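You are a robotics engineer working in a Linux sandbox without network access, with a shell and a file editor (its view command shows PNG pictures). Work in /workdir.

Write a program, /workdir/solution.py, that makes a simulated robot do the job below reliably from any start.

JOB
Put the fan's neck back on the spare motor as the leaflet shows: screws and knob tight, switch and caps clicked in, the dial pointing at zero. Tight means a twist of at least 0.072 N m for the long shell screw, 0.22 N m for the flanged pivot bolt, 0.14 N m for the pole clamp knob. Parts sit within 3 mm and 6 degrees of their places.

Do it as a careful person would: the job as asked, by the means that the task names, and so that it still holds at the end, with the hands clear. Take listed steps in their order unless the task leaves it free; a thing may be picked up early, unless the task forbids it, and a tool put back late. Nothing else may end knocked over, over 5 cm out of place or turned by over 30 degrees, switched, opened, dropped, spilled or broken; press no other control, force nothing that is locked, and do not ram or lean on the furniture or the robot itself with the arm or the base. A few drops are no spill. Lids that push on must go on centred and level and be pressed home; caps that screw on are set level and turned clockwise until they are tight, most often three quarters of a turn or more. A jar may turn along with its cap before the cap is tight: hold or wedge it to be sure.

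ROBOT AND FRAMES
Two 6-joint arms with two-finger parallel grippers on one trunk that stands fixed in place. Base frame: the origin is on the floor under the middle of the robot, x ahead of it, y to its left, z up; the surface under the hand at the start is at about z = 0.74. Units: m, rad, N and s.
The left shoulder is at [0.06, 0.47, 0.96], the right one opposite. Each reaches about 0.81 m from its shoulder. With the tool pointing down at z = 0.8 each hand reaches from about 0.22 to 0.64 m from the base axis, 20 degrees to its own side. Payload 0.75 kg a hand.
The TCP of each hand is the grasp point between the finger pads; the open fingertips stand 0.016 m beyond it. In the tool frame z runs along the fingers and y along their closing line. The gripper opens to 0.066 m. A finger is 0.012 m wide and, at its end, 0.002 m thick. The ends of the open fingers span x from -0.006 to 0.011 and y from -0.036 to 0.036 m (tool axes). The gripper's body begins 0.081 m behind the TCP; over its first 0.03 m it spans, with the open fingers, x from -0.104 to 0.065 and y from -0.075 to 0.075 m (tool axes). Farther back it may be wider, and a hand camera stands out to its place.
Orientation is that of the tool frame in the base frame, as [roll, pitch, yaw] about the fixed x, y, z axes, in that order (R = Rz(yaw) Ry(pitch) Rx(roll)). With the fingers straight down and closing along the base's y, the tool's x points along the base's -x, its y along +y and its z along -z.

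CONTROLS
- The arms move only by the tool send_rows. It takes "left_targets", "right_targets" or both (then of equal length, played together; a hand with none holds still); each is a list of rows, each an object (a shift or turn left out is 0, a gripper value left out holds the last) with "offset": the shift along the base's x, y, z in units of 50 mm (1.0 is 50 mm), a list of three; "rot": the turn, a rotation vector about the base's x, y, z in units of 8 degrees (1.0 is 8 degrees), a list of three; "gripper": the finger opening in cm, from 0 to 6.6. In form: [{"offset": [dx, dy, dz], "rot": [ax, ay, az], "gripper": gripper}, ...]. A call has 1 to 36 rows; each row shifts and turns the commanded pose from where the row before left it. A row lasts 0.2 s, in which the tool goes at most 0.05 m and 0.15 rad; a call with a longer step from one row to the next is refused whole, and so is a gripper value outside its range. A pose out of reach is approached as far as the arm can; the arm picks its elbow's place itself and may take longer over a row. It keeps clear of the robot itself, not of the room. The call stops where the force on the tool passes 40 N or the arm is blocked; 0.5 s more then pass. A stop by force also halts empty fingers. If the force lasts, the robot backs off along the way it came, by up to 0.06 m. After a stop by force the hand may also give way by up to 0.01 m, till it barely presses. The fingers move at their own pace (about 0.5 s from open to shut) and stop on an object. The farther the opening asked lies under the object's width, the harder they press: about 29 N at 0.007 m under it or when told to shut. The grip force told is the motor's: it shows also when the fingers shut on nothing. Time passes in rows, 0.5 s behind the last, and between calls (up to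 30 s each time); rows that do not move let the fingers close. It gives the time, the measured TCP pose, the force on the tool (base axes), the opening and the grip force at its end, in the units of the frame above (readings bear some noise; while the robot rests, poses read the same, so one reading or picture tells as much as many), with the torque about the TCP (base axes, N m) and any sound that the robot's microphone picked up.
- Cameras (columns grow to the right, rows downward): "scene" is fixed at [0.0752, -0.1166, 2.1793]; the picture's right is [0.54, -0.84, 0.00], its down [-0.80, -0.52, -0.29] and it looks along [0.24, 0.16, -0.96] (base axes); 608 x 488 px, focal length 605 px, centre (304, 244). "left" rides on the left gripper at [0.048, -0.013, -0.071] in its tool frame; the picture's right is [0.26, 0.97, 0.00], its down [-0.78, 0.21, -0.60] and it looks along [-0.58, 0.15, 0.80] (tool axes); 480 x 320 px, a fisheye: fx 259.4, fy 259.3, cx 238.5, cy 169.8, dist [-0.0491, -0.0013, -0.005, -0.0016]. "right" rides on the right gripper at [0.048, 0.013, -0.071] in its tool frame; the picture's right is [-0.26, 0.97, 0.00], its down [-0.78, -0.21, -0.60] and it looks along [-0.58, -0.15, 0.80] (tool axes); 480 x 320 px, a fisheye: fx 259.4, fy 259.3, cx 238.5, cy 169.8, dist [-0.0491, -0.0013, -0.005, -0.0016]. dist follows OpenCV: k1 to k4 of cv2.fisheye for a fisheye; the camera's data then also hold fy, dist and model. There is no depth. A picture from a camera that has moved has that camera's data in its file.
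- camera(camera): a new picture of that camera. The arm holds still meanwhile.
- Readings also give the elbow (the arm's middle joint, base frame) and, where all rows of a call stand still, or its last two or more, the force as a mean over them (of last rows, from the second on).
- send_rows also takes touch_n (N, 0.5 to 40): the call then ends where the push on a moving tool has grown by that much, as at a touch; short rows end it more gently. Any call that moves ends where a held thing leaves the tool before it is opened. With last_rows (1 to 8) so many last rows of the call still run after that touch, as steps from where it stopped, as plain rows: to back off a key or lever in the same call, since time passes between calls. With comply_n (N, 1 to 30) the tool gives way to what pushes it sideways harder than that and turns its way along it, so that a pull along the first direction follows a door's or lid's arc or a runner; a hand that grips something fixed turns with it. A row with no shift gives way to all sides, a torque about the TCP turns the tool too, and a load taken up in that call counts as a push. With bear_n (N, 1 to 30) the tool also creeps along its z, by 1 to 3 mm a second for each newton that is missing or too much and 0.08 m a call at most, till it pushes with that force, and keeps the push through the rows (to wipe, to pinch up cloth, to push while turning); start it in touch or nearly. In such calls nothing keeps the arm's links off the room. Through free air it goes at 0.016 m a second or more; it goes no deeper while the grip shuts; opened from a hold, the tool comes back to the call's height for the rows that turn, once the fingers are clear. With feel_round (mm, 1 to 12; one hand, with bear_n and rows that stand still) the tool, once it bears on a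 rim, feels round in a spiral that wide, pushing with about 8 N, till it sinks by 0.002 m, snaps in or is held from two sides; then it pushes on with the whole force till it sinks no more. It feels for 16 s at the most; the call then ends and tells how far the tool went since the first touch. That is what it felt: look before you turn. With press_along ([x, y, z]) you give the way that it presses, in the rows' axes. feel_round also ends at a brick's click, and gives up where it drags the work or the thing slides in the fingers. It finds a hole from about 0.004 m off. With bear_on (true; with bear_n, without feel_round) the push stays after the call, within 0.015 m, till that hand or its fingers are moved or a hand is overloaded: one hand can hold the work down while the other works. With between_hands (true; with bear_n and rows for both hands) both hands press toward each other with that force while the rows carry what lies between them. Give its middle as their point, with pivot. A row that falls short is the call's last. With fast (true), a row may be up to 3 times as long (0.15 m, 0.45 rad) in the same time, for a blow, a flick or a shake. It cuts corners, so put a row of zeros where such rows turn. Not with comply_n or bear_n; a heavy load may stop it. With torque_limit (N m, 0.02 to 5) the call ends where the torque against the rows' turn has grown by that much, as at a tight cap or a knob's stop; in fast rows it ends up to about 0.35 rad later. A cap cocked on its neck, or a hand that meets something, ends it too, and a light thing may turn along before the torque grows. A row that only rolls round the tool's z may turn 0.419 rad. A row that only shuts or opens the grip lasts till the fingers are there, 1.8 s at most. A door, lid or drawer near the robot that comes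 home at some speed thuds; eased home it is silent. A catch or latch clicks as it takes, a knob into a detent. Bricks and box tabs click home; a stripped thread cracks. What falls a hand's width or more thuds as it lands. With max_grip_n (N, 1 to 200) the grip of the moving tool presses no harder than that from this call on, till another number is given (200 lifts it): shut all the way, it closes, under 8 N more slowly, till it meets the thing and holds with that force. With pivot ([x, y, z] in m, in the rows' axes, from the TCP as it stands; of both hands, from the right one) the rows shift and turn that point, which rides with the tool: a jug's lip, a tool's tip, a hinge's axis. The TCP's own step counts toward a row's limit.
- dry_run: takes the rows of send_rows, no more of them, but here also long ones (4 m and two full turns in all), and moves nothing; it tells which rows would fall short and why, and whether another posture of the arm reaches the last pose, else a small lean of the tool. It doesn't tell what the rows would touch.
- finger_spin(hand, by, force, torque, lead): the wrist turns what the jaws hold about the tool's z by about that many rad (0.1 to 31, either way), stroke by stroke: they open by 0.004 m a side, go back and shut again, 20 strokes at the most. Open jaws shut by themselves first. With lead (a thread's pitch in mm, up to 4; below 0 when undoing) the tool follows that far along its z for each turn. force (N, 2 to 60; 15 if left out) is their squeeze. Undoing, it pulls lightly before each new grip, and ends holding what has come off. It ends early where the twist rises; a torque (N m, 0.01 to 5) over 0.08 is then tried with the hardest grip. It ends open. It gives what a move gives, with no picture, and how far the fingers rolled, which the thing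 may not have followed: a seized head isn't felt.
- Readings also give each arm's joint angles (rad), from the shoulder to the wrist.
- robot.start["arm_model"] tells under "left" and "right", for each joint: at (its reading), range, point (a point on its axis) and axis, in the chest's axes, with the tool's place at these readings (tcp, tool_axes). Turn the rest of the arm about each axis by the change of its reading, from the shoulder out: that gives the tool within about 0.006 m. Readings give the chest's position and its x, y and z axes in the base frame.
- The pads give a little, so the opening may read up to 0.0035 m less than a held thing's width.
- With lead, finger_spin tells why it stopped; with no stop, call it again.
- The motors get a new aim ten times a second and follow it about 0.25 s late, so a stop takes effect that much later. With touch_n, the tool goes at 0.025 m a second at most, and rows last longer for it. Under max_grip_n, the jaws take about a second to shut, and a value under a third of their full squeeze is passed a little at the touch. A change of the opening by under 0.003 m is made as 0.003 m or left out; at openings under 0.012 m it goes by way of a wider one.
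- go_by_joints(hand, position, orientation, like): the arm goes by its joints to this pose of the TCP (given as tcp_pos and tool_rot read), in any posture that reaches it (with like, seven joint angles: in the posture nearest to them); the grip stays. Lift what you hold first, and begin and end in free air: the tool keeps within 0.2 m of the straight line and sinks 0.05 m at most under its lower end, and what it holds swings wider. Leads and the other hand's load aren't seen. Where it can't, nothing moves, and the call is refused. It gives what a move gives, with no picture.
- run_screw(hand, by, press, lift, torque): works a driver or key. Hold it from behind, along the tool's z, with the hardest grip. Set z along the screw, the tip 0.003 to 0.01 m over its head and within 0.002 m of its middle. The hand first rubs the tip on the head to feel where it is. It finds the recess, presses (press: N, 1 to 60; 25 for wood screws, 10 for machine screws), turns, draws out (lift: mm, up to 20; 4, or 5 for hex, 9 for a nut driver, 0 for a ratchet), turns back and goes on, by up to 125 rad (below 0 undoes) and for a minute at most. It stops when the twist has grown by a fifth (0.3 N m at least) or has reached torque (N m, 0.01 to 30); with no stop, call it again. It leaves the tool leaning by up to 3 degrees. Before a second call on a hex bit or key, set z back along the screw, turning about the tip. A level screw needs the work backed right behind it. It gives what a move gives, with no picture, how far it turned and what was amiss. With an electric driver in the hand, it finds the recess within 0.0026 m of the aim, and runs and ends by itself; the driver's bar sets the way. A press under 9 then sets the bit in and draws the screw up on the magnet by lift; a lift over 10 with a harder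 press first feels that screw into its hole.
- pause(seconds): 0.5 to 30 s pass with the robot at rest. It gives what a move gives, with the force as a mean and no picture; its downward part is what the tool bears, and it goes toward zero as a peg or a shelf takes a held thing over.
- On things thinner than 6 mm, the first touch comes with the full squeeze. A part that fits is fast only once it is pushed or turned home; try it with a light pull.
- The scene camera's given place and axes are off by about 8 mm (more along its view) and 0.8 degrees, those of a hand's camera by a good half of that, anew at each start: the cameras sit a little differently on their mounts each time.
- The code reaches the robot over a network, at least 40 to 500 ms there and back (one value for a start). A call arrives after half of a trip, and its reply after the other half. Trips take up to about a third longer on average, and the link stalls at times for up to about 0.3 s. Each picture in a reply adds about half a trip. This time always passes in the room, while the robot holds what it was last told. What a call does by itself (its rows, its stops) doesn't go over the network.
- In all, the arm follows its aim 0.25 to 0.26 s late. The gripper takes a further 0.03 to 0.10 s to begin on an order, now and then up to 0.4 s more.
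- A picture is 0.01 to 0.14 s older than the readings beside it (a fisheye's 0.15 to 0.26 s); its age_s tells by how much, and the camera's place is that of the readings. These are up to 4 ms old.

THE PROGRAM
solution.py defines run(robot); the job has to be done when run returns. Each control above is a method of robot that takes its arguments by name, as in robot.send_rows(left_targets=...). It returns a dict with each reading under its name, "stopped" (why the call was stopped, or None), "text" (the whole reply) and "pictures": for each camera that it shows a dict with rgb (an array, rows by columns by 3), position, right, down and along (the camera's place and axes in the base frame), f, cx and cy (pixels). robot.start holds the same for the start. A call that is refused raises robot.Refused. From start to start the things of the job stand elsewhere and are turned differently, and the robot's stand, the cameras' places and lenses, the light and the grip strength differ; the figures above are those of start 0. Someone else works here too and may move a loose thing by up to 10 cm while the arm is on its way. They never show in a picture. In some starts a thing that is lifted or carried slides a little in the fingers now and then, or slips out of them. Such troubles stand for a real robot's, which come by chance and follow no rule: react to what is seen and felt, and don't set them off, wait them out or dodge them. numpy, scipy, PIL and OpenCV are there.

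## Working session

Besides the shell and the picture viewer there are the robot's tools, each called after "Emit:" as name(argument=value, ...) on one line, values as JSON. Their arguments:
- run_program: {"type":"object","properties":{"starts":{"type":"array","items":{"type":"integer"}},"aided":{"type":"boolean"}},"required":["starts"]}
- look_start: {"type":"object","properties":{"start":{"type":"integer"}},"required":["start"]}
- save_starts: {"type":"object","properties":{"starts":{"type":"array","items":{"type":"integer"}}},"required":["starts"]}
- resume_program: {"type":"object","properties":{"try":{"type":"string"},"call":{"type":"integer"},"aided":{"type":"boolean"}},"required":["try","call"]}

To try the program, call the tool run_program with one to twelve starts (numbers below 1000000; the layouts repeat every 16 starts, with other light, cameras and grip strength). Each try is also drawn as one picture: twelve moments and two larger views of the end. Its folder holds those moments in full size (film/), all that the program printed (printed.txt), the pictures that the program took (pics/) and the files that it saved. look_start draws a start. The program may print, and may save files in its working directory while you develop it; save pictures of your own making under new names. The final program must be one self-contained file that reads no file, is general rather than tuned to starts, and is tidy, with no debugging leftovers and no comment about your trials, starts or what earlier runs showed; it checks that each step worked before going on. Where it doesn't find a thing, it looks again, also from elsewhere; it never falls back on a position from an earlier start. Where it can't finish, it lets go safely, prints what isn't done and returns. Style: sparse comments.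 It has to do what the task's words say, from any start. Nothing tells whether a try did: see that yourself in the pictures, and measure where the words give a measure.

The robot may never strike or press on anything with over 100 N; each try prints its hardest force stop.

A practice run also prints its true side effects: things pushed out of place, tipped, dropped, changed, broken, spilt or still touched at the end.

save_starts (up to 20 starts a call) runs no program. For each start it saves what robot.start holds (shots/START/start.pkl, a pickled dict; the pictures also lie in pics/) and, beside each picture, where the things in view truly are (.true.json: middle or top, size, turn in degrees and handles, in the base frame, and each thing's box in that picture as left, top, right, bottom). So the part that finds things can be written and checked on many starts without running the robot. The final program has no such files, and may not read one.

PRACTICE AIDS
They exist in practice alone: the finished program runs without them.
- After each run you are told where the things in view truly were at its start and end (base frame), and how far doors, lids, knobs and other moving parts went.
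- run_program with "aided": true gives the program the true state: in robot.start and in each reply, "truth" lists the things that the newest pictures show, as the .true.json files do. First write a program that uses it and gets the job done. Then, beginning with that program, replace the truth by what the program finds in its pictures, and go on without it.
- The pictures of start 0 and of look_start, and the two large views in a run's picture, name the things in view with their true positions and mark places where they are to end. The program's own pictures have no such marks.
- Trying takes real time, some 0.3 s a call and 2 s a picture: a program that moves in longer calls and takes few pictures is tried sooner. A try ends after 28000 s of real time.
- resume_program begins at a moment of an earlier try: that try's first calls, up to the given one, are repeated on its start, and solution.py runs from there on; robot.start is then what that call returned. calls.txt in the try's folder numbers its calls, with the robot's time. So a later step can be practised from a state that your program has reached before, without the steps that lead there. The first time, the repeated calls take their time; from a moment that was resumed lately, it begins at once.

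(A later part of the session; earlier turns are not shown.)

```bash
cd /workdir; cat src/f_room.py
```

```text
# ---------------------------------------------------------------- finding a way

FAR = 40 * MM


def lattice(low, high, step):
    """Points on the table, rows along x and columns along y."""
    x, y = np.meshgrid(np.arange(low[0], high[0], step), np.arange(low[1], high[1], step), indexing="ij")
    return np.stack([x, y, np.full(x.shape, TABLE)], -1)


Take = collections.namedtuple("Take", "cost arm grip tool opening", defaults=[None] * 4)


class Room:
    """What stands where, and which moves keep clear of it."""

    def __init__(self, robot):
        self.robot = robot
        self.arms = [Arm(robot, "left"), Arm(robot, "right")]
        fixtures = cradle_shape() + stands_shape()
        self.wood = fixtures + Shape([box(*TOP, (-20, 0))])
        self.bench = Thing(fixtures + motor_shape() + surroundings_shape())
        self.leaflet = Thing(leaflet_shape())
        self.trunk = Thing(Shape([box((-150, 182), 1260, (700, 832))]), np.eye(4))
        self.parts = make_parts()
        self.driver = Part("screwdriver", driver_shape(), 4, BLACK, pinch(109, 27), (95,))
        self.hand, self.busy = hand_shape(), self.arms[0]
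        self.random = np.random.default_rng(0)

    def things(self, *but):
        """All that stands round the busy hand, among it the other hand if that holds something out."""
        but += (self.busy.held,)
        found = [(p.shape, p.T) for p in (self.bench, self.leaflet, self.trunk, self.driver, *self.parts.values()) if p.T is not None and p not in but]
        return found + [(self.hand, arm.tool) for arm in self.arms if arm.held is not None and arm is not self.busy]

    def free_arms(self):
        return [arm for arm in self.arms if arm.held is None]

    def distance(self, points, things, limit=FAR):
        """From points to the nearest of the things, up to a limit."""
        flat = points.reshape(-1, 3)
        out = np.full(len(flat), limit)
        for shape, T in things:
            ids = np.flatnonzero(((flat - apply(T, shape.middle)) ** 2).sum(1) < (shape.radius + limit) ** 2)
            local = apply(inv(T), flat[ids])
            close = (local.max(0, initial=-9) > shape.lows - limit) & (local.min(0, initial=9) < shape.highs + limit)
            for i in np.flatnonzero(close.all(1)):
                near = ((local > shape.lows[i] - limit) & (local < shape.highs[i] + limit)).all(1)
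                if near.any():
                    out[ids[near]] = np.minimum(out[ids[near]], shape.solids[i].distance(local[near]))
        return out.reshape(points.shape[:-1])

    def clearance(self, arm, q, opening, things, load=None, enough=10 * MM):
        """The least room to spare around the hand, the forearm and a load, for a stack of joint values."""
        elbow, wrist, tool = (arm.base(arm.errors) @ T for T in arm.chain(q + arm.errors[6:12]))
        local = HAND[:, :3] + HAND[:, 3:4] * EY * (np.zeros(len(q)) + opening)[:, None, None]
        local[..., 1] *= -np.sign(arm.shoulder[1])
        needs = HAND[:, 4]
        if load is not None:
            local, needs = np.concatenate([local, np.tile(load, (len(q), 1, 1))], 1), np.r_[needs, np.zeros(len(load))]
        points = local @ tool[:, :3, :3].transpose(0, 2, 1) + tool[:, None, :3, 3]
        forearm = wrist[:, None, :3, 3] + np.linspace(0, 0.7, 7)[:, None] * (elbow - wrist)[:, None, :3, 3]
        points, needs = np.concatenate([points, forearm], 1), np.r_[needs, np.linspace(41, 52, 7) * MM]
        spare = np.minimum((points[..., 2] - TABLE - needs + 4 * np.maximum(points[..., 2] - TABLE - needs, 0)).min(1), enough)
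        for group in (needs < 11 * MM, needs >= 11 * MM):
            gaps = self.distance(points[:, group], things, needs[group].max() + enough) - needs[group]
            spare = np.minimum(spare, gaps.min(1))
        return spare

    def effort(self, arm, tools, openings, things, sloping=14, least=0.0):
        """A cost for each tool pose; infinite where the hand can't come down to it or its jaws slope too much."""
        cost = np.full(len(tools), np.inf)
        tilt, slope = np.arccos(np.clip(-tools[:, 2, 2], -1, 1)) / DEG, np.abs(tools[:, 2, 1]) / (sloping * DEG)
        ids = np.flatnonzero((tilt < 63) & (slope < 1))
        q, above = arm.joints(tools[ids]), arm.joints(lifted(tools[ids], 35 * MM))
        stretch = np.maximum(arm.stretch(q), arm.stretch(above))
        cost[ids] = ((tilt[ids] / 32) ** 2 + 5 * slope[ids] ** 2 + 0.03 * q[:, 5] ** 2 + np.exp((0.2 - q[:, 4]) / 0.12)
                     + 2 * np.exp((stretch - REACH) / (8 * MM)))
        ok = arm.allows(q) & arm.allows(above) & (np.abs(q[:, 5]) < 2.9) & (stretch < REACH - 3 * MM)
        for joints, weight in ((q, 0.6), (above, 0.4)):
            if ok.any():
                spare = self.clearance(arm, joints[ok], (np.zeros(len(tools)) + openings)[ids[ok]], things, enough=5 * MM)
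                cost[ids[ok]] += weight * (1 - spare / (5 * MM)) ** 2 + np.minimum(spare / MM, 0) ** 2
                ok[ok] = spare >= least
        cost[ids[~ok]] = np.inf
        return cost

    def grip_costs(self, part, poses, things, seated=False):
        """For each arm and each of a part's grips the least cost over equivalent poses, and the tool pose that has it."""
        tools, openings = np.concatenate(poses[:, None] @ part.grips), np.tile(part.widths, len(poses)) + (4 if seated else 9) * MM
        cost = np.array([self.effort(arm, tools, openings, things) for arm in self.arms]) + part.misgivings(tools)
        if seated and part.slender:
            cost += [arm.unsteadiness(arm.joints(tools)) for arm in self.arms]
        cost = cost.reshape(2, len(poses), -1)
        return cost.min(1) + part.dislikes / 2, tools[cost.argmin(1) * len(part.grips) + range(len(part.grips))]

    def snatch_costs(self, arm, part, pads, grips, changes, things):
        """Costs, tool poses and openings for grips that are skewed, sloped, pitched and shifted by shares of what they bear."""
        skews, slopes, widths = changes[:, 0] * part.askews[grips] * DEG, changes[:, 1] * 30 * DEG, part.widths[grips]
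        headings, aslant = np.arctan2(pads[:, 1, 1], pads[:, 0, 1]), np.arccos(np.cos(skews) * np.cos(slopes))
        tools = spun(2, headings + skews) @ spun(1, slopes) @ spun(2, -headings) @ pads @ spun(1, changes[:, 2] * 6 * DEG)
        tools[:, :3, 3] = pads[:, :3, 3] + (tools[:, :3, 0] * changes[:, 3:4] + tools[:, :3, 2] * changes[:, 4:]) * widths[:, None] / 4
        tools, openings = tools @ pose(-PAD), np.minimum((widths + 14 * MM * np.sin(aslant)) / np.cos(aslant) + 7 * MM, WIDEST)
        cost = self.effort(arm, tools, openings, [*things, (part.shape, part.T)], 32, -15 * MM)
        ok = np.isfinite(cost)
        cost += part.dislikes[grips] + part.misgivings(tools) + (skews / 0.45) ** 2 + 2 * (changes[:, 3:] ** 2).sum(1)
        cost[ok] += (5 * MM / part.bite(tools[ok], widths[ok])) ** 2
        ok = cost < cost.min() + 5
        if ok.any():
            cost[ok] += np.minimum((self.clearance(arm, arm.joints(tools[ok]), widths[ok], things, enough=1 * MM) / MM - 1) ** 2, 5)
        return cost, tools, openings

    def snatch(self, part, things, rounds=9):
        """The cheapest way found to take a part, be it askew or off its middle, which will do for moving it to a better place."""
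        pads, best = (part.T @ part.turns)[:, None] @ part.grips @ pose(PAD), Take(25)
        upright = np.argwhere((pads[..., 2, 2] < -0.4) & (np.abs(pads[..., 2, 1]) < 0.14 + np.abs(pads[..., 2, 1]).min(0)))
        for arm in sorted(self.free_arms(), key=lambda arm: norm(arm.shoulder - part.T[:3, 3])) if len(upright) else ():
            picks, changes = upright[:0], np.zeros((0, 5))
            for tries in range(rounds):
                if best.cost < 1.5 + 0.4 * tries:
                    break
                varied = np.repeat(changes, 20, 0) + self.random.normal(0, 0.12, (20 * len(changes), 5))
                picks = np.vstack([np.repeat(picks, 20, 0), self.random.choice(upright, 1500 if len(picks) or not tries else 20000)])
                changes = np.vstack([np.clip(varied, -1, 1), self.random.uniform(-1, 1, (len(picks) - len(varied), 5)) ** (1 if tries else 3)])
                cost, tools, openings = self.snatch_costs(arm, part, pads[tuple(picks.T)], picks[:, 1], changes, things)
                if cost.min() < best.cost:
                    best = Take(cost.min(), arm, *(values[cost.argmin()] for values in (picks[:, 1], tools, openings)))
                kept = cost.argsort()[:min(np.isfinite(cost).sum(), 25)]
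                picks, changes = picks[kept], changes[kept]
        return best if best.arm else Take(np.inf)

    def stops(self, part, seats, things, sides=(0, 0.07, -0.07, 0.22, -0.2)):
        """Ways to set a part down at roomy places: the equivalent poses, their grips' costs, and the cost from there to a seat."""
        front = apply(self.bench.T, EX * TOP[0][0] * MM)[0]
        points = lattice((max(front + 0.05, 0.26), -0.36), (0.48, 0.55), 0.01).reshape(-1, 3)
        room = self.distance(points + np.array([3, 60])[:, None, None] * MM * EZ, things, part.shape.radius + 32 * MM).min(0)
        stays = [(stay, 5 * abs(stay[2, 2] - part.resting(stay)[2, 2])) for stay in part.stays]
        if not any(part.same_side_up(part.T, stay) for stay in part.stays):
            stays.append((part.resting(part.T), 2))
        stops, dislikes = [], []
        for side in sides:
            spot = points[(5 * room - np.hypot(points[:, 0] - 0.32, points[:, 1] - side)).argmax()]
            room = room - (np.linalg.norm(points - spot, axis=1) < 0.045)
            for stay, dislike in stays:
                for yaw in np.arange(0, 360 / (part.fold if abs(stay[2, 2]) > 0.99 else 1), 45):
                    T = turn(EZ, yaw) @ stay
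                    stops.append(pose(spot - apply(T, part.shape.middle) * [1, 1, 0]) @ T @ part.turns)
                    dislikes.append(1 + dislike)
        there = np.array([self.grip_costs(part, poses, things)[0] for poses in stops])
        onward = self.grip_costs(part, seats, self.things(part), seated=True)[0]
        for _ in range(3):
            remaining = (there + onward).min((1, 2)) + dislikes
            onward = np.minimum(onward, (there + remaining[:, None, None]).min(0))
        return np.array(stops), there, remaining

    def route(self, part, seats):
        """How to take a part on its cheapest way to a seat, and the stops if it has to be set down between."""
        things, stops = self.things(part), None
        first, tools = self.grip_costs(part, part.T @ part.turns, things)
        total = first + self.grip_costs(part, seats, things, seated=True)[0]
        if total.min() > 1.5:
            stops = _, there, remaining = self.stops(part, seats, things)
            via = first + (there + remaining[:, None, None]).min(0)
            moved = remaining[[part.same_side_up(part.T, T) for T in stops[0][:, 0]]].min() + 2
            if moved < min(via.min(), total.min()):
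                take = self.snatch(part, things)
                if take.cost + moved < min(via.min(), total.min()):
                    return take, stops
            total, stops = (via, stops) if via.min() < total.min() else (total, None)
        side, grip = np.unravel_index(total.argmin(), total.shape)
        return Take(first[side, grip] if np.isfinite(total.min()) else np.inf, self.arms[side], grip,
                    tools[side, grip], part.widths[grip] + 7 * MM), stops

    def way(self, arm, goal, width):
        """A path to joint values over and round whatever stands between."""
        load, things = arm.load, self.things()
        ends = self.clearance(arm, np.array([arm.q, goal]), width, things, load, 25 * MM)
        ways = []
        for swing, rise in itertools.product((0, 0.3, -0.3), (0, 0.06, 0.12, 0.2, 0.3, 0.45, 0.6)):
            stops = [arm.q, *(np.clip(q + rise * np.array([swing, -1, 0, 0, 1, 0]), *arm.limits) for q in (arm.q, goal) if rise), goal]
            path = sum((arm.paced(a, b) for a, b in zip(stops, stops[1:])), [])
            fine = np.vstack([np.linspace(a, b, 2, endpoint=False) for a, b in zip([arm.q, *path], path)])
            gone = np.r_[0, np.cumsum(np.abs(np.diff(fine, axis=0)) @ [0.5, 0.5, 0.35, 0.2, 0.2, 0.1])]
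            wanted = np.minimum(np.minimum(ends[0] + gone / 5, ends[1] + (gone[-1] - gone) / 5), 25 * MM) - 3 * MM
            spare = self.clearance(arm, fine, width, things, load, 25 * MM)
            if spare.min() > min(ends.min(), 0) - 3 * MM:
                if (spare > wanted).all():
                    return path
                ways.append(((spare - wanted / 2).min() + spare.min(), path))
        if not ways:
            raise Trouble("there is no clear way")
        return max(ways, key=lambda way: way[0])[1]

    def travel(self, arm, goal, opening=None):
        self.busy = arm
        if opening is not None and opening < arm.width - 8 * MM:
            arm.grip(opening)
        arm.follow(self.way(arm, goal, max(arm.width, opening or 0)), opening, free=False)
        arm.nudge(np.zeros(6))
```

```bash
cd /workdir; cat src/h_search.py
```

```text
# ---------------------------------------------------------------- looking for things

HIGH_VIEWS = ((0.33, 0.20, -10, 15), (0.42, 0.36, -80, 10), (0.50, 0.22, -150, 25), (0.33, 0.06, 40, 10))
# The switch takes the dial one way round only, but its four sides look alike. Its zero is taken to be on the side that it lies on,
# or if it stands, on the side that needs the least turn. Its x axis points away from that side.
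AS_FOUND = np.outer([0, -1, 3, 0], [1, 0, 0, 0])


def pointing(T, pictures):
    """The dial's pose, turned so that its x axis lies along the white stripe."""
    turns = spun(2, np.arange(0, 360, 3) * DEG)
    spokes = (T @ turns @ np.array([[r * MM, 0, 23 * MM, 1] for r in (6, 8, 10, 12, 14)]).T).transpose(0, 2, 1)[..., :3]
    brightness = np.zeros(len(turns))
    for picture in pictures:
        uv = picture.project(apply(inv(picture.T), spokes)).astype("f4")
        blue = cv2.remap(picture.rgb, uv, None, cv2.INTER_LINEAR)[..., 2].astype(float)
        brightness += np.median(blue - np.maximum(np.roll(blue, 7, 0), np.roll(blue, -7, 0)), 1)
    return T @ turns[brightness.argmax()]


def template(shape, rest):
    """Points in a resting shape, and points of free air beside it; thin limbs get more than their share."""
    step = np.clip(shape.radius / 20, 1.2 * MM, 2.5 * MM)
    corners = apply(rest, list(itertools.product(*zip(shape.low, shape.high))))
    plan = lattice(corners.min(0) - 9 * MM, corners.max(0) + 9 * MM, step) * [1, 1, 0]
    points = plan[:, :, None] + np.arange(step / 2, corners[:, 2].max(), step)[:, None] * EZ
    solid = shape.distance(apply(inv(rest), points)) < 0
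    aside = ndimage.distance_transform_edt(~solid.any(2))[..., None] * step
    beside = (aside > 3.5 * MM) & (ndimage.distance_transform_edt(~solid) * step < 7.5 * MM)
    bulk = ndimage.gaussian_filter(solid * 1.0, 4 * MM / step)
    order = np.random.default_rng(0).exponential(size=solid.shape) * np.where(solid, bulk, 1)
    return [points[where][order[where].argsort()[:int(4000 * shape.radius)]] for where in (solid, beside)]


@functools.cache
def templates(part):
    rests = [pose(apply(rest, part.shape.middle) * [-1, -1, 0]) @ rest for rest in part.rests]
    return [(rest, template(part.shape, rest)) for rest in rests]


class Volume:
    """Voxels over the table, with the share to which pictures show something there, its redness and its brightness."""

    STEP, LEVELS = 2.5 * MM, 30

    def __init__(self, ground, pictures, wood, things):
        self.ground, self.views = ground, []
        for picture in pictures:
            depth = picture.depth_map(wood, things)
            _, bare, far = picture.pixels(ground[::4, ::4].reshape(-1, 3), depth)
            if len(far) > 30:
                self.views.append((picture, depth, picture.tints(bare)))
        rough = self.sample(ground[::2, ::2, None] + np.array([3, 10, 20])[:, None] * MM * EZ)[..., 0].max(-1)
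        rough = cv2.resize(rough, None, fx=2, fy=2)[:ground.shape[0], :ground.shape[1]]
        near = ndimage.distance_transform_edt(rough < 0.2) * self.STEP + (ground[..., 2] > TABLE + 47 * MM)
        self.places = np.c_[np.argwhere(near < 10 * MM), ((ground[near < 10 * MM, 2] - TABLE) / self.STEP).round().astype(int)]
        feet = ground[near < 16 * MM] * [1, 1, 0] + TABLE * EZ
        self.voxels = np.zeros((*ground.shape[:2], self.LEVELS, 3), "f4")
        self.voxels[near < 16 * MM] = self.sample(feet[:, None] + (np.arange(self.LEVELS)[:, None] + 0.5) * self.STEP * EZ, 0.4)

    def sample(self, points, unseen=0.0):
        flat = points.reshape(-1, 3)
        sums, weights = np.zeros((len(flat), 3), "f4"), np.full(len(flat), 0.03, "f4")
        sums[:, 0] = weights * (1 - unseen) ** 2
        for picture, depth, tints in self.views:
            ids, pixels, far = picture.pixels(flat, depth)
            values, weight = tints[pixels], np.minimum(0.22 / far, 1) ** 3
            values[:, 0] = (1 - values[:, 0]) ** 2
            sums[ids] += values * weight[:, None]
            weights[ids] += weight
        sums /= weights[:, None]
        sums[:, 0] = 1 - np.sqrt(sums[:, 0])
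        return sums.reshape(points.shape)

    def merits(self, part, points):
        """For each place, how well a template laid there agrees with what shows."""
        strides = np.array([self.voxels.shape[1] * self.LEVELS, self.LEVELS, 1])
        voxels, places = self.voxels.reshape(-1, 3), (self.places @ strides)[:, None]
        inner, outer = (np.floor(p / self.STEP + [0.5, 0.5, 0]).astype(int) @ strides for p in points)
        first = voxels.take(places + inner[:16], 0, mode="clip").mean(1)
        merits = 1 / (1 + (((first[:, 1:] - part.colour) / [0.3, 1.5]) ** 2).sum(1) ** 2)
        likely = merits * first[:, 0] > 0.15
        inside, outside = (voxels.take(3 * (places[likely] + offsets), mode="clip").mean(1) for offsets in (inner, outer))
        merits[likely] *= inside - outside
        return merits * likely

    def guesses(self, part, count):
        """The likeliest poses of a part in each way that it can rest, each with its template."""
        for rest, points in templates(part) if len(self.places) else ():
            fold = part.fold if abs(rest[2, 2]) > 0.99 else 1
            yaws = np.arange(0, 360 / fold, 15 if part.shape.radius < 0.05 else 6)
            merits = np.array([self.merits(part, [apply(turn(EZ, yaw), p) for p in points]) for yaw in yaws])
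            least = max(0.1, 0.35 * merits.max())
            for _ in range(count):
                i, j = np.unravel_index(merits.argmax(), merits.shape)
                near = np.linalg.norm(self.places[:, :2] - self.places[j, :2], axis=1) * self.STEP < max(part.shape.radius, 22 * MM)
                for yaw in yaws[i] + np.array([0, 180, 90, -90] if fold == 1 else [0]):
                    i, j = np.unravel_index((merits * near * (np.abs(wrap(yaws - yaw)) < 40)[:, None]).argmax(), merits.shape)
                    if merits[i, j] > least and near[j]:
                        yield pose(self.ground[tuple(self.places[j, :2])]) @ turn(EZ, yaws[i]) @ rest, [apply(inv(rest), p) for p in points]
                merits[:, near] = 0

    def showing(self, point, count=4):
        """The pictures that show a point from nearest."""
        found = [p for p, depth, _ in self.views if len(p.pixels(point[None], depth)[0])]
        return sorted(found, key=lambda p: norm(p.T[:3, 3] - point))[:count]


class Search(Hands):
    def register(self, arm, pictures):
        """Finds the cradle in an arm's first pictures and calibrates the arm on it; tells whether they agree."""
        if self.bench.T is None:
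            guesses = [pose(p) for p in lattice((0.43, -0.02), (0.56, 0.41), 0.06).reshape(-1, 3)]
        else:
            guesses = [self.bench.T @ shift(x, y) for x, y in ((0, 0), (30, 0), (-30, 0), (0, 30), (0, -30))]
        for yaw in (0, -12, 12, -24, 24):
            fits = [(arm.compare(p, self.bench.shape, T @ turn(EZ, yaw), [], **WIDE_SEARCH), p) for p in pictures for T in guesses]
            fit, best = max(fits, key=lambda found: (found[0].score - 0.2) * found[0].count ** 0.5)
            note("register", fit.score, fit.count, np.array(sorted([f.score * 100 for f, _ in fits if f.count > 100])[::-1]))
            if fit.score > 0.3 and fit.count > 150:
                break
        else:
            return False
        first = self.bench.T is None
        if first:
            self.bench.T = pose([*fit.T[:2, 3], TABLE]) @ turn(EZ, heading(fit.T[:3, 0]))
        agreed = arm.learn(best, self.bench.T, fit) + sum(self.sight_bench(p) for p in pictures if p is not best)
        for _ in range(3 * first):
            self.bench.T = arm.recentre() @ self.bench.T
        self.driver.T = self.bench.T @ DRIVER_HOLE
        return agreed >= 3

    def volume(self, pictures, low, high):
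        return Volume(self.floor(lattice(low, high, Volume.STEP)), pictures, (self.wood, self.bench.T), self.things())

    def find_leaflet(self, pictures):
        """Slides the leaflet's foot about till it covers no wood and has wood before and beside it."""
        rough, self.leaflet.T = self.leaflet.T, None
        low = rough[:2, 3] - (0.2, 0.32)
        volume = self.volume(pictures, low, low + (0.36, 0.5))
        covered = volume.sample(volume.ground, 0.5)[..., 0]
        guesses = np.array([rough @ shift(x, y) @ turn(EZ, a) for x in range(-10, 150, 6) for y in range(-50, 70, 10) for a in range(-16, 17, 2)])
        merits = 0
        for sign, x, y in ((1, -90, -202), (-1, -103, -218)):
            points = np.vstack([line((x, y, 0), (x, 100, 0), 8), line((x, y, 0), (0, y, 0), 8)])[:, :3]
            cells = ((guesses[:, :2, :3] @ points.T + guesses[:, :2, 3:] - low[:, None]) / Volume.STEP).transpose(1, 0, 2)
            merits = merits + sign * ndimage.map_coordinates(covered, cells, order=0, cval=0.5).mean(1)
        note("leaflet", merits.max())
        self.leaflet.T, self.leaflet.sure = guesses[merits.argmax()] if merits.max() > 0.3 else rough, True

    def identify(self, parts, volume):
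        """Gives each of the parts the pose that the pictures bear out best, if any."""
        found = []
        for part in parts:
            guesses = list(volume.guesses(part, 3 + 24 // len(parts) if part.shape.radius < 0.05 else 3))
            for thing, hole in ((self.parts["knob"], KNOB_HOLE), (self.driver, DRIVER_HOLE)):
                if part is thing:
                    guesses += [(self.bench.T @ hole @ turn(EZ, a), template(part.shape, np.eye(4))) for a in (0, 22)]
            for T, (inner, outer) in guesses:
                views = volume.showing(apply(T, part.shape.middle) + 8 * MM * EZ)
                if part is self.parts["dial"]:
                    T = pointing(T, views)
                fit = Fit(part.shape, T, part.doubt(T, (2.5, 2.5, 0.7), (0.7, 0.7, 10)), views, self.things(), (2, 1))
                if fit.count > 90 and fit.score > 0.17:
                    filled = volume.sample(apply(fit.T, np.vstack([inner, outer])), 0.4)[:, 0]
                    merit = filled[:len(inner)].mean() - filled[len(inner):].mean()
                    found.append(((fit.score - 0.12) * fit.count ** 0.3 + 2 * merit, part, fit, views))
        note("found", found)
        for worth, part, fit, views in sorted(found, key=lambda f: -f[0]):
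            if part.T is None and worth > 1.25 and not self.clashes(part, fit.T):
                leaning = Fit(part.shape, fit.T, part.doubt(fit.T, (1.5, 1.5, 2.5), (12, 12, 5)), views, self.things(), (2, 1, 1))
                part.T, part.sure = part.facing(leaning.T if leaning.score > 1.2 * fit.score else fit.T, AS_FOUND), worth > 2.1

    def locate(self, pictures, low, high):
        """Looks in a patch of the table for all parts that have no pose: the big ones first, the faint steel ones last."""
        for wanted in ((WHITE,), (BLACK, GREY, RED, BROWN, ORANGE), (STEEL,)):
            parts, before = [], None
            while parts != before:
                before, parts = parts, [p for p in (*self.parts.values(), self.driver) if p.T is None and p.colour in wanted]
                if parts and parts != before:
                    self.identify(parts, self.volume(pictures, low, high))

    def find_screws(self, pictures, least):
        """Looks for the screws in their rack."""
        for key, hole in SCREW_HOLES.items():
            part, T = self.parts[key], self.bench.T @ hole
            if part.T is None:
                nearest = sorted(pictures, key=lambda p: -len(p.visible(part.shape, T, self.things())))[:4]
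                fit = Fit(part.shape, T, part.doubt(T, 0.7, 0.5), nearest, self.things(), (2, 1))
                note("rack", fit.score, fit.count)
                if fit.score >= least:
                    part.T, part.sure = T, fit.score > 0.25

    def clashes(self, part, T):
        """Whether a part at that pose would share its place with another."""
        def covers(a, A, b, B):
            gap = apply(inv(A) @ B, b.middle) - a.middle
            return norm(gap) < 12 * MM or (np.abs(gap) < 0.4 * (a.high - a.low)).all()

        others = [(p.shape, p.T) for p in self.parts.values() if p.T is not None and p.shape.radius < 0.05]
        return any(covers(part.shape, T, *other) or covers(*other, part.shape, T) for other in others)

    def floor(self, points):
        """The points, moved up or down onto the table or the fixture that stands there."""
        local = apply(inv(self.bench.T), points.reshape(-1, 3)) * [1, 1, 0]
        origin = local.mean(0) + 8 * EZ
        rays = unit(local - origin)
        depth = np.minimum(self.bench.shape.hit(origin, rays), -8 / rays[:, 2])
        return apply(self.bench.T, origin + rays * depth[:, None]).reshape(points.shape)

    def viewpoints(self, low, high, count=220):
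        """Pairs of an arm and joint values from which its camera can safely look down on a patch."""
        found = []
        for arm in self.free_arms():
            draws = self.random.uniform([*low - 0.06, TABLE + 0.08, -np.pi, -0.5, -0.45], [*high + 0.03, TABLE + 0.25, np.pi, 0.8, 0.45], (3000, 6))
            tools = spun(2, draws[:, 3]) @ spun(1, draws[:, 4]) @ spun(0, draws[:, 5]) @ DOWN
            tools[:, :3, 3] = draws[:, :3]
            q = arm.joints(tools)
            q = q[arm.allows(q) & (arm.stretch(q) < REACH - 15 * MM) & (np.abs(q[:, 5]) < 2.6) & (np.abs(q[:, 3]) < 1)][:2 * count]
            if len(q):
                found += [(arm, v) for v in q[self.clearance(arm, q, WIDEST, self.things(), enough=30 * MM) > 29 * MM][:count]]
        return found

    def coverage(self, arm, q, cells, sharp):
        """How well a picture from there would show each of the cells: fully from the distance `sharp` or nearer."""
        picture = copy.copy(arm.lens)
        picture.q, picture.width, picture.blockers = q, WIDEST, []
        arm.place(picture)
        X, rays = apply(inv(picture.T), cells), cells - picture.T[:3, 3]
        distance = np.linalg.norm(X, axis=1)
        worth = np.minimum((sharp / distance) ** 2, 1) * -rays[:, 2] / distance * picture.inside(picture.project(X), 20) * (distance < 0.42)
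        ids = np.flatnonzero(worth)
        for aside in (-6 * MM, 6 * MM):
            worth[ids] *= ~picture.hidden(X[ids] + aside * EX, self.things(self.leaflet))
        return worth

    def tour(self, cells, need, count, sharp):
        """Takes pictures that between them show the cells in need, and lessens the need by what they show."""
        pool = self.viewpoints(cells[need > 0, :2].min(0), cells[need > 0, :2].max(0))
        worths = np.array([self.coverage(arm, q, cells, sharp) for arm, q in pool])
        eyes = np.array([arm.eye(q)[:3, 3] for arm, q in pool])
        chosen, fresh, pictures = [], np.ones(len(pool)), []
        for _ in range(min(count, len(pool))):
            best = int(((worths @ need + 1e-6) * fresh).argmax())
            chosen.append(pool[best])
            need *= 1 - 0.7 * worths[best]
            fresh = np.minimum(fresh, np.linalg.norm(eyes - eyes[best], axis=1) / 0.1)
        while chosen:
            chosen.sort(key=lambda view: (view[0] is not self.busy, np.abs(view[1] - view[0].q) @ [3, 3, 3, 1, 1, 1]))
            arm, q = chosen.pop(0)
            with contextlib.suppress(Trouble):
                self.go(arm, arm.true(q), WIDEST)
            pictures.append(self.look(arm))
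        for picture in pictures:
            picture.arm.place(picture)
        return pictures

    def patch(self, middle, size):
        """The corners of a square about a point, cut to the part of the table where things can lie, and cells on it."""
        corners = apply(self.bench.T, np.array([[TOP[0][0], -620, 0], [230, 540, 0]]) * MM)[:, :2]
        middle = np.clip(middle[:2], *corners)
        low, high = np.clip([middle - size, middle + size], *corners)
        cells = self.floor(lattice(low, high, 0.01 + 0.01 * min(size, 0.6))).reshape(-1, 3)
        return low, high, cells[cells[:, 2] < TABLE + 47 * MM] + 8 * MM * EZ

    def seek(self, wanted, middle, size, count, pictures=()):
        """Looks over a patch till the wanted parts are found, then more closely at whatever else shows there."""
        low, high, cells = self.patch(middle, size)
        need = np.exp(-(np.linalg.norm(cells - middle, axis=1) / size) ** 2)
        pictures = [*pictures, *self.tour(cells, need, count, 0.25)]
        if not self.leaflet.sure:
            self.find_leaflet(pictures)
        for again in (True, True, False):
            for picture in pictures:
                picture.arm.place(picture)
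            self.find_screws(pictures, 0 if again else 0.2)
            self.locate(pictures, low, high)
            doubtful = [part for part in wanted if part.T is None or not part.sure]
            if not again or not doubtful:
                break
            if all(part.T is not None for part in doubtful):
                spots = np.array([apply(part.T, part.shape.middle) + 5 * MM * EZ for part in doubtful])
                pictures += self.tour(spots, np.ones(len(spots)), 1 + len(spots), 0.14)
                for part in doubtful:
                    part.T = None
                self.find_screws(pictures, 0.2)
                self.locate(pictures, low, high)
                if all(part.T is not None for part in doubtful):
                    break
            unexplained = self.volume(pictures, low, high).voxels[..., 0].max(2)
            index = ((cells[:, :2] - low) / Volume.STEP).T
            need += ndimage.map_coordinates(ndimage.maximum_filter(unexplained, 5), index, order=0) > 0.45
            pictures += self.tour(cells, need, 2 + count // 3, 0.18)
        return all(part.T is not None for part in wanted)

    def regain(self, part):
        """Finds a part that has been moved or dropped, and checks on its loose neighbours."""
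        middle = apply(self.bench.T if part.T is None else part.T, part.shape.middle)
        for size, count in ((0.14, 3), (0.3, 6), (1.2, 14)):
            low, high, _ = self.patch(middle, size)
            before = {p: p.T for p in (part, *self.parts.values())
                      if p is part or p.T is not None and not p.fitted and np.all((p.T[:2, 3] > low + 0.03) & (p.T[:2, 3] < high - 0.03))}
            for p in before:
                p.T = None
            found = self.seek([part], middle, size, count)
            for p, T in before.items():
                p.T = T if p.T is None else p.facing(p.T, AS_FOUND if T is None else T)
            if found:
                return
        raise Trouble(f"the {part.name} can't be found")

    def survey(self):
        """Calibrates both arms on the cradle and finds all parts."""
        for arm in self.arms:
            arm.jump(self.parked(arm))
        pictures = self.calibrate(self.arms[0], 1) + self.calibrate(self.arms[1], -1)
        self.leaflet.T = self.bench.T @ shift(140, 340)
        self.seek(list(self.parts.values()), apply(self.bench.T, [-0.08, -0.15, 0]), 0.75, 14, pictures)
        for part in self.parts.values():
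            if part.T is None:
                with contextlib.suppress(Trouble):
                    self.regain(part)

    def calibrate(self, arm, side):
        known = self.bench.T
        for aside in (0, -0.05, 0.05):
            pictures = []
            for x, y, yaw, lean in HIGH_VIEWS:
                self.go(arm, pose([x, side * (y + aside), TABLE + 0.28]) @ turn(EZ, side * yaw + 400 * aside) @ turn(EY, lean) @ DOWN, WIDEST)
                pictures.append(arm.picture())
                arm.sight_fingers(pictures[-1])
            for picture in pictures:
                arm.place(picture)
            if self.register(arm, pictures):
                return pictures
            arm.forget()
            self.bench.T = known
        raise Trouble("the cradle with the motor can't be found")
```

```bash
cd /workdir; cat dev/hooks.py; grep -n "def driver_shape" -A12 src/b_shapes.py
```

```text
import pickle,time,os,traceback,re
np.set_printoptions(linewidth=220,suppress=True,precision=1)
cv2.setNumThreads(1)
class Spy:
    def __init__(s,r,n=0): s.r=r; s.start=r.start; s.Refused=r.Refused; s.n=n; s.last=r.start; s.truth=r.start.get('truth'); s.f=open('calls.pkl','wb'); pickle.dump((n,'start',{},r.start),s.f)
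    def merge(s,new):
        if new: s.truth=[t for t in s.truth or [] if t['name'] not in [u['name'] for u in new]]+list(new)
    def __getattr__(s,name):
        if name.startswith('__'): raise AttributeError(name)
        def call(**k):
            if time.time()-T0>CFG.get('limit',2400) or s.n-CFG.get('mark',s.n)>CFG.get('calls',260): raise SystemExit('limit')
            r=getattr(s.r,name)(**k); s.n+=1; s.merge(r.get('truth'))
            pickle.dump((s.n,name,k,{a:b for a,b in r.items() if a!='truth' or name=='camera'}),s.f)
            if 'clock' in r:
                s.last=r; t=[l for l in r['text'].split('\n') if l and not re.match(r'(head pan|left_|right_|chest|clock|truth|stops so|left joints allow|right joints allow)',l)]
                if t: say('TEXT',*t)
            return r
        return call
LOGF=None; SPY=None; JOB=None; T0=time.time()
def fmt(v): return ','.join('%.1f'%x for x in np.ravel(v))
def say(*w):
    print(SPY.n,'%.0fs'%SPY.last['clock'],*[fmt(x) if isinstance(x,np.ndarray) else '%.2f'%x if isinstance(x,float) else x for x in w],file=LOGF,flush=True)
def crop(p,part,T,name,others=()):
    X=apply(inv(p.T)@T,part.shape.middle[None]); k=min(6,150/(max(part.shape.radius*1.1,0.03)/norm(X)*260)); c=p.project(X)[0]
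    M=np.array([[-k,0,150+k*c[0]],[0,-k,150+k*c[1]]]); im=cv2.warpAffine(p.rgb[:,:,::-1].copy(),M,(300,300),flags=cv2.INTER_CUBIC); E=p.visible(part.shape,T,list(others),3)
    for q in (p.trace(E,T)[0]@M[:,:2].T+M[:,2] if len(E) else ()): cv2.circle(im,tuple(np.round(q*8).astype(int)),5,(255,255,0),-1,cv2.LINE_AA,3)
    cv2.putText(im,'%d %s'%(SPY.n,name),(3,14),0,0.5,(0,255,0),1); cv2.imwrite('ov/%04d_%s.jpg'%(SPY.n,name.replace(' ','_')),im)
def true_of(part):
    if not SPY.truth: return None
    if part is JOB.driver: return [t for t in SPY.truth if 'driver' in t['name']]
    key=[k for k,p in JOB.parts.items() if p is part][0]; c=[t for t in SPY.truth if NAMES.get(t['name'],'screw' if 'shell screw' in t['name'] else '')==key.rstrip('12')]
    return c
def off_truth(part,T):
    c=true_of(part)
    if not c: return ''
    m=apply(true_bench(SPY.truth)@inv(JOB.bench.T)@T,part.shape.middle); t=min(c,key=lambda t:norm(m-t['centre']))
    return 'est-true %s tilt %.0f/%s yaw %.0f/%s'%(fmt((m-t['centre'])*1000),angle(T[:3,2],EZ),t['tilt'],heading(T[:3,0]),t['yaw'])
def note(what,*a):
    if what in('refine','grasp'):
        part,pics,fit=a[:3]; T=a[3] if len(a)>3 else part.T; m=part.shape.middle
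        say(what,part.name,'n',fit.count,'score',fit.score,'moved',(apply(fit.T,m)-apply(T,m))*1000,rotvec(fit.T[:3,:3]@T[:3,:3].T)/DEG,off_truth(part,fit.T),*a[4:])
        crop(pics[-1],part,fit.T,what+' '+part.name,JOB.things(part))
    elif what in('settled','gripped','sink','press','inserted'):
        arm,T,pt=a; d=apply(arm.tool,pt)-apply(T,pt); j=arm.jacobian(arm.q,pt)[:3,1]
        if what=='settled': d[:2]-=j[:2]/j[2]*d[2]
        if what in('sink','press'): return print('   %s %s Fz%.0f;'%(what[0],fmt(d*1000) if what=='sink' else '%.1f'%((arm.tool[2,3]-TABLE)*1000),arm.force[2]),end='',file=LOGF)
        say(what,d*1000,'rot',rotvec(arm.tool[:3,:3]@T[:3,:3].T)/DEG,'F',arm.force,'w %.1f z %.1f'%(arm.width*1000,(arm.tool[2,3]-TABLE)*1000))
    elif what=='shot': CFG.get('extra') and crop(a[0].picture(),a[1],a[1].T,'shot '+a[1].name,JOB.things(a[1]))
    elif what in('found','fingers','screw'): pass
    elif what=='route':
        part,take,stops=a; say(what,part.name,float(take.cost),*([take.arm.side,'via' if stops else 'direct','tilt %.0f slope %.0f w %.0f open %.0f'%(angle(take.tool[:3,2],-EZ),take.tool[2,1]/DEG,part.widths[take.grip]*1e3,take.opening*1e3)] if take.arm else []))
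    elif what=='key': CFG['key']=a[0]
    elif what=='snapshot': snapshot(a[0])
    elif what=='stroke':
        arm,pt=a[:2]; a=(0,*a); key=CFG['key']; part=JOB.parts[key]; c=true_of(part); t=min(c,key=lambda t:norm((true_bench(SPY.truth)@inv(JOB.bench.T)@part.T)[:3,3]-t['centre'])) if c else {}
        say(what,'q5 %.2f w %.1f Fz %.0f'%(arm.q[5],arm.width*1000,arm.force[2]),(apply(arm.tool,pt)-apply(JOB.seat_of(key),EZ*SEATS[key].thread.head))*1000,'tw %.2f'%arm.twist(),t.get('centre'),t.get('yaw'),*[' '.join('%d'%round(x) for x in v) for v in a[3:]])
    elif what=='picture':
        arm=a[0]
        if CFG.get('extra') and arm.held is not None:
            p=arm.picture(); crop(p,arm.held,arm.tool@arm.grasp,'at '+arm.held.name,JOB.things()); say('held',off_truth(arm.held,arm.tool@arm.grasp))
    else: say(what,*a)
ARMKEYS=('errors','doubt','sightings','aim','way','lag','grasp')
def snapshot(key):
    J=JOB; pickle.dump(dict(n=SPY.n,start=SPY.start,truth=SPY.truth,bench=J.bench.T,driver=J.driver.T,memo=(J.meeting,J.collar_grip,{k:p.wound for k,p in J.parts.items()}),leaflet=J.leaflet.T,busy=J.arms.index(J.busy or J.arms[0]),parts={k:(p.T,p.sure,p.fitted) for k,p in J.parts.items()},arms=[{k:getattr(a,k) for k in ARMKEYS} for a in J.arms],held=[[k for k,p in dict(J.parts,driver=J.driver).items() if p is a.held] for a in J.arms]),open('state_%s.pkl'%key,'wb'))
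    CFG['mark']=SPY.n; say('STEP',key,'real %.0f cpu %.0f'%(time.time()-T0,time.process_time()))
def _locked(old):
    import fcntl,ctypes
    def new(self,pictures,*a):
        with open('/tmp/locate%d.lock'%(os.getpid()%2),'w') as f:
            fcntl.flock(f,fcntl.LOCK_EX); r=old(self,pictures,*a)
            for p in (pictures if isinstance(pictures,list) else a[0]): p.maps={}
            ctypes.CDLL(None).malloc_trim(0); return r
    return new
for _n in('locate','register'): setattr(Search,_n,_locked(getattr(Search,_n)))
def begin(robot):
    global LOGF,SPY,JOB
    CFG.update(CFG.get('by',{}).get(int(os.getcwd().split('start')[-1].split('_')[0]),{}))
    os.makedirs('ov',exist_ok=True); LOGF=open('log.txt','w'); SPY=Spy(robot)
    if CFG.get('state'):
        S=pickle.load(open('/workdir/runs/%s/state_%s.pkl'%CFG['state'],'rb')); SPY.start=S['start']; SPY.n=S['n']; SPY.truth=S.get('truth'); SPY.merge(robot.start.get('truth'))
    JOB=Job(SPY)
    if CFG.get('state'):
        JOB.bench.T=S['bench']; JOB.driver.T=S.get('driver',JOB.bench.T@DRIVER_HOLE)
        JOB.leaflet.T,JOB.leaflet.sure,JOB.busy=S['leaflet'],True,JOB.arms[S['busy']]
        for k,v in S['parts'].items(): JOB.parts[k].T,JOB.parts[k].sure,JOB.parts[k].fitted=v
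        for a,d in zip(JOB.arms,S['arms']): a.__dict__.update(d); a.read(robot.start)
        for a,h in zip(JOB.arms,S['held']): a.held=dict(JOB.parts,driver=JOB.driver)[h[0]] if h else None
        if len(S.get('memo') or ())==3:
            JOB.meeting,JOB.collar_grip,w=S['memo']
            for k in w: JOB.parts[k].wound=w[k]
    return JOB
def run(robot):
    job=begin(robot)
    try: main(job)
    except (Exception,SystemExit): say(traceback.format_exc()); print(traceback.format_exc()[-200:])
    snapshot('end'); SPY.f.close()
76:def driver_shape():
77-    handle = [(0, 99.5), (4.6, 99.6), (8, 100.5), (10.6, 102.5), (12.6, 105.5), (13.1, 110.5), (12.2, 116.5), (12, 122.5), (13.2, 130.4),
78-              (15, 140.2), (15.8, 150), (16.1, 165), (16.1, 194), (14.4, 199), (10.7, 202), (3.8, 204), (0, 204.1)]
79-    return Shape([Lathe([(0, 0), (0.8, 0), (3, 5), (3, 100), (0, 100)]), Squarish(handle, 2.7, (126, 188.3))])
80-
81-
82-def hand_shape():
83-    """A hand that holds the screwdriver."""
84-    fingers = [Hull(s.corners / MM + [0, 14 * side, 0], False) for side in (1, -1) for s in finger_shape(side, 1.5).solids]
85-    boxes = ((38, 68), 60, (-100, -63)), ((-35, 35), 154, (-115, -81)), ((-108, 0), 60, (-135, -81)), (78, 78, (-240, -100))
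86-    return Shape(fingers + [box(*sides, False) for sides in boxes])
87-
88-
```

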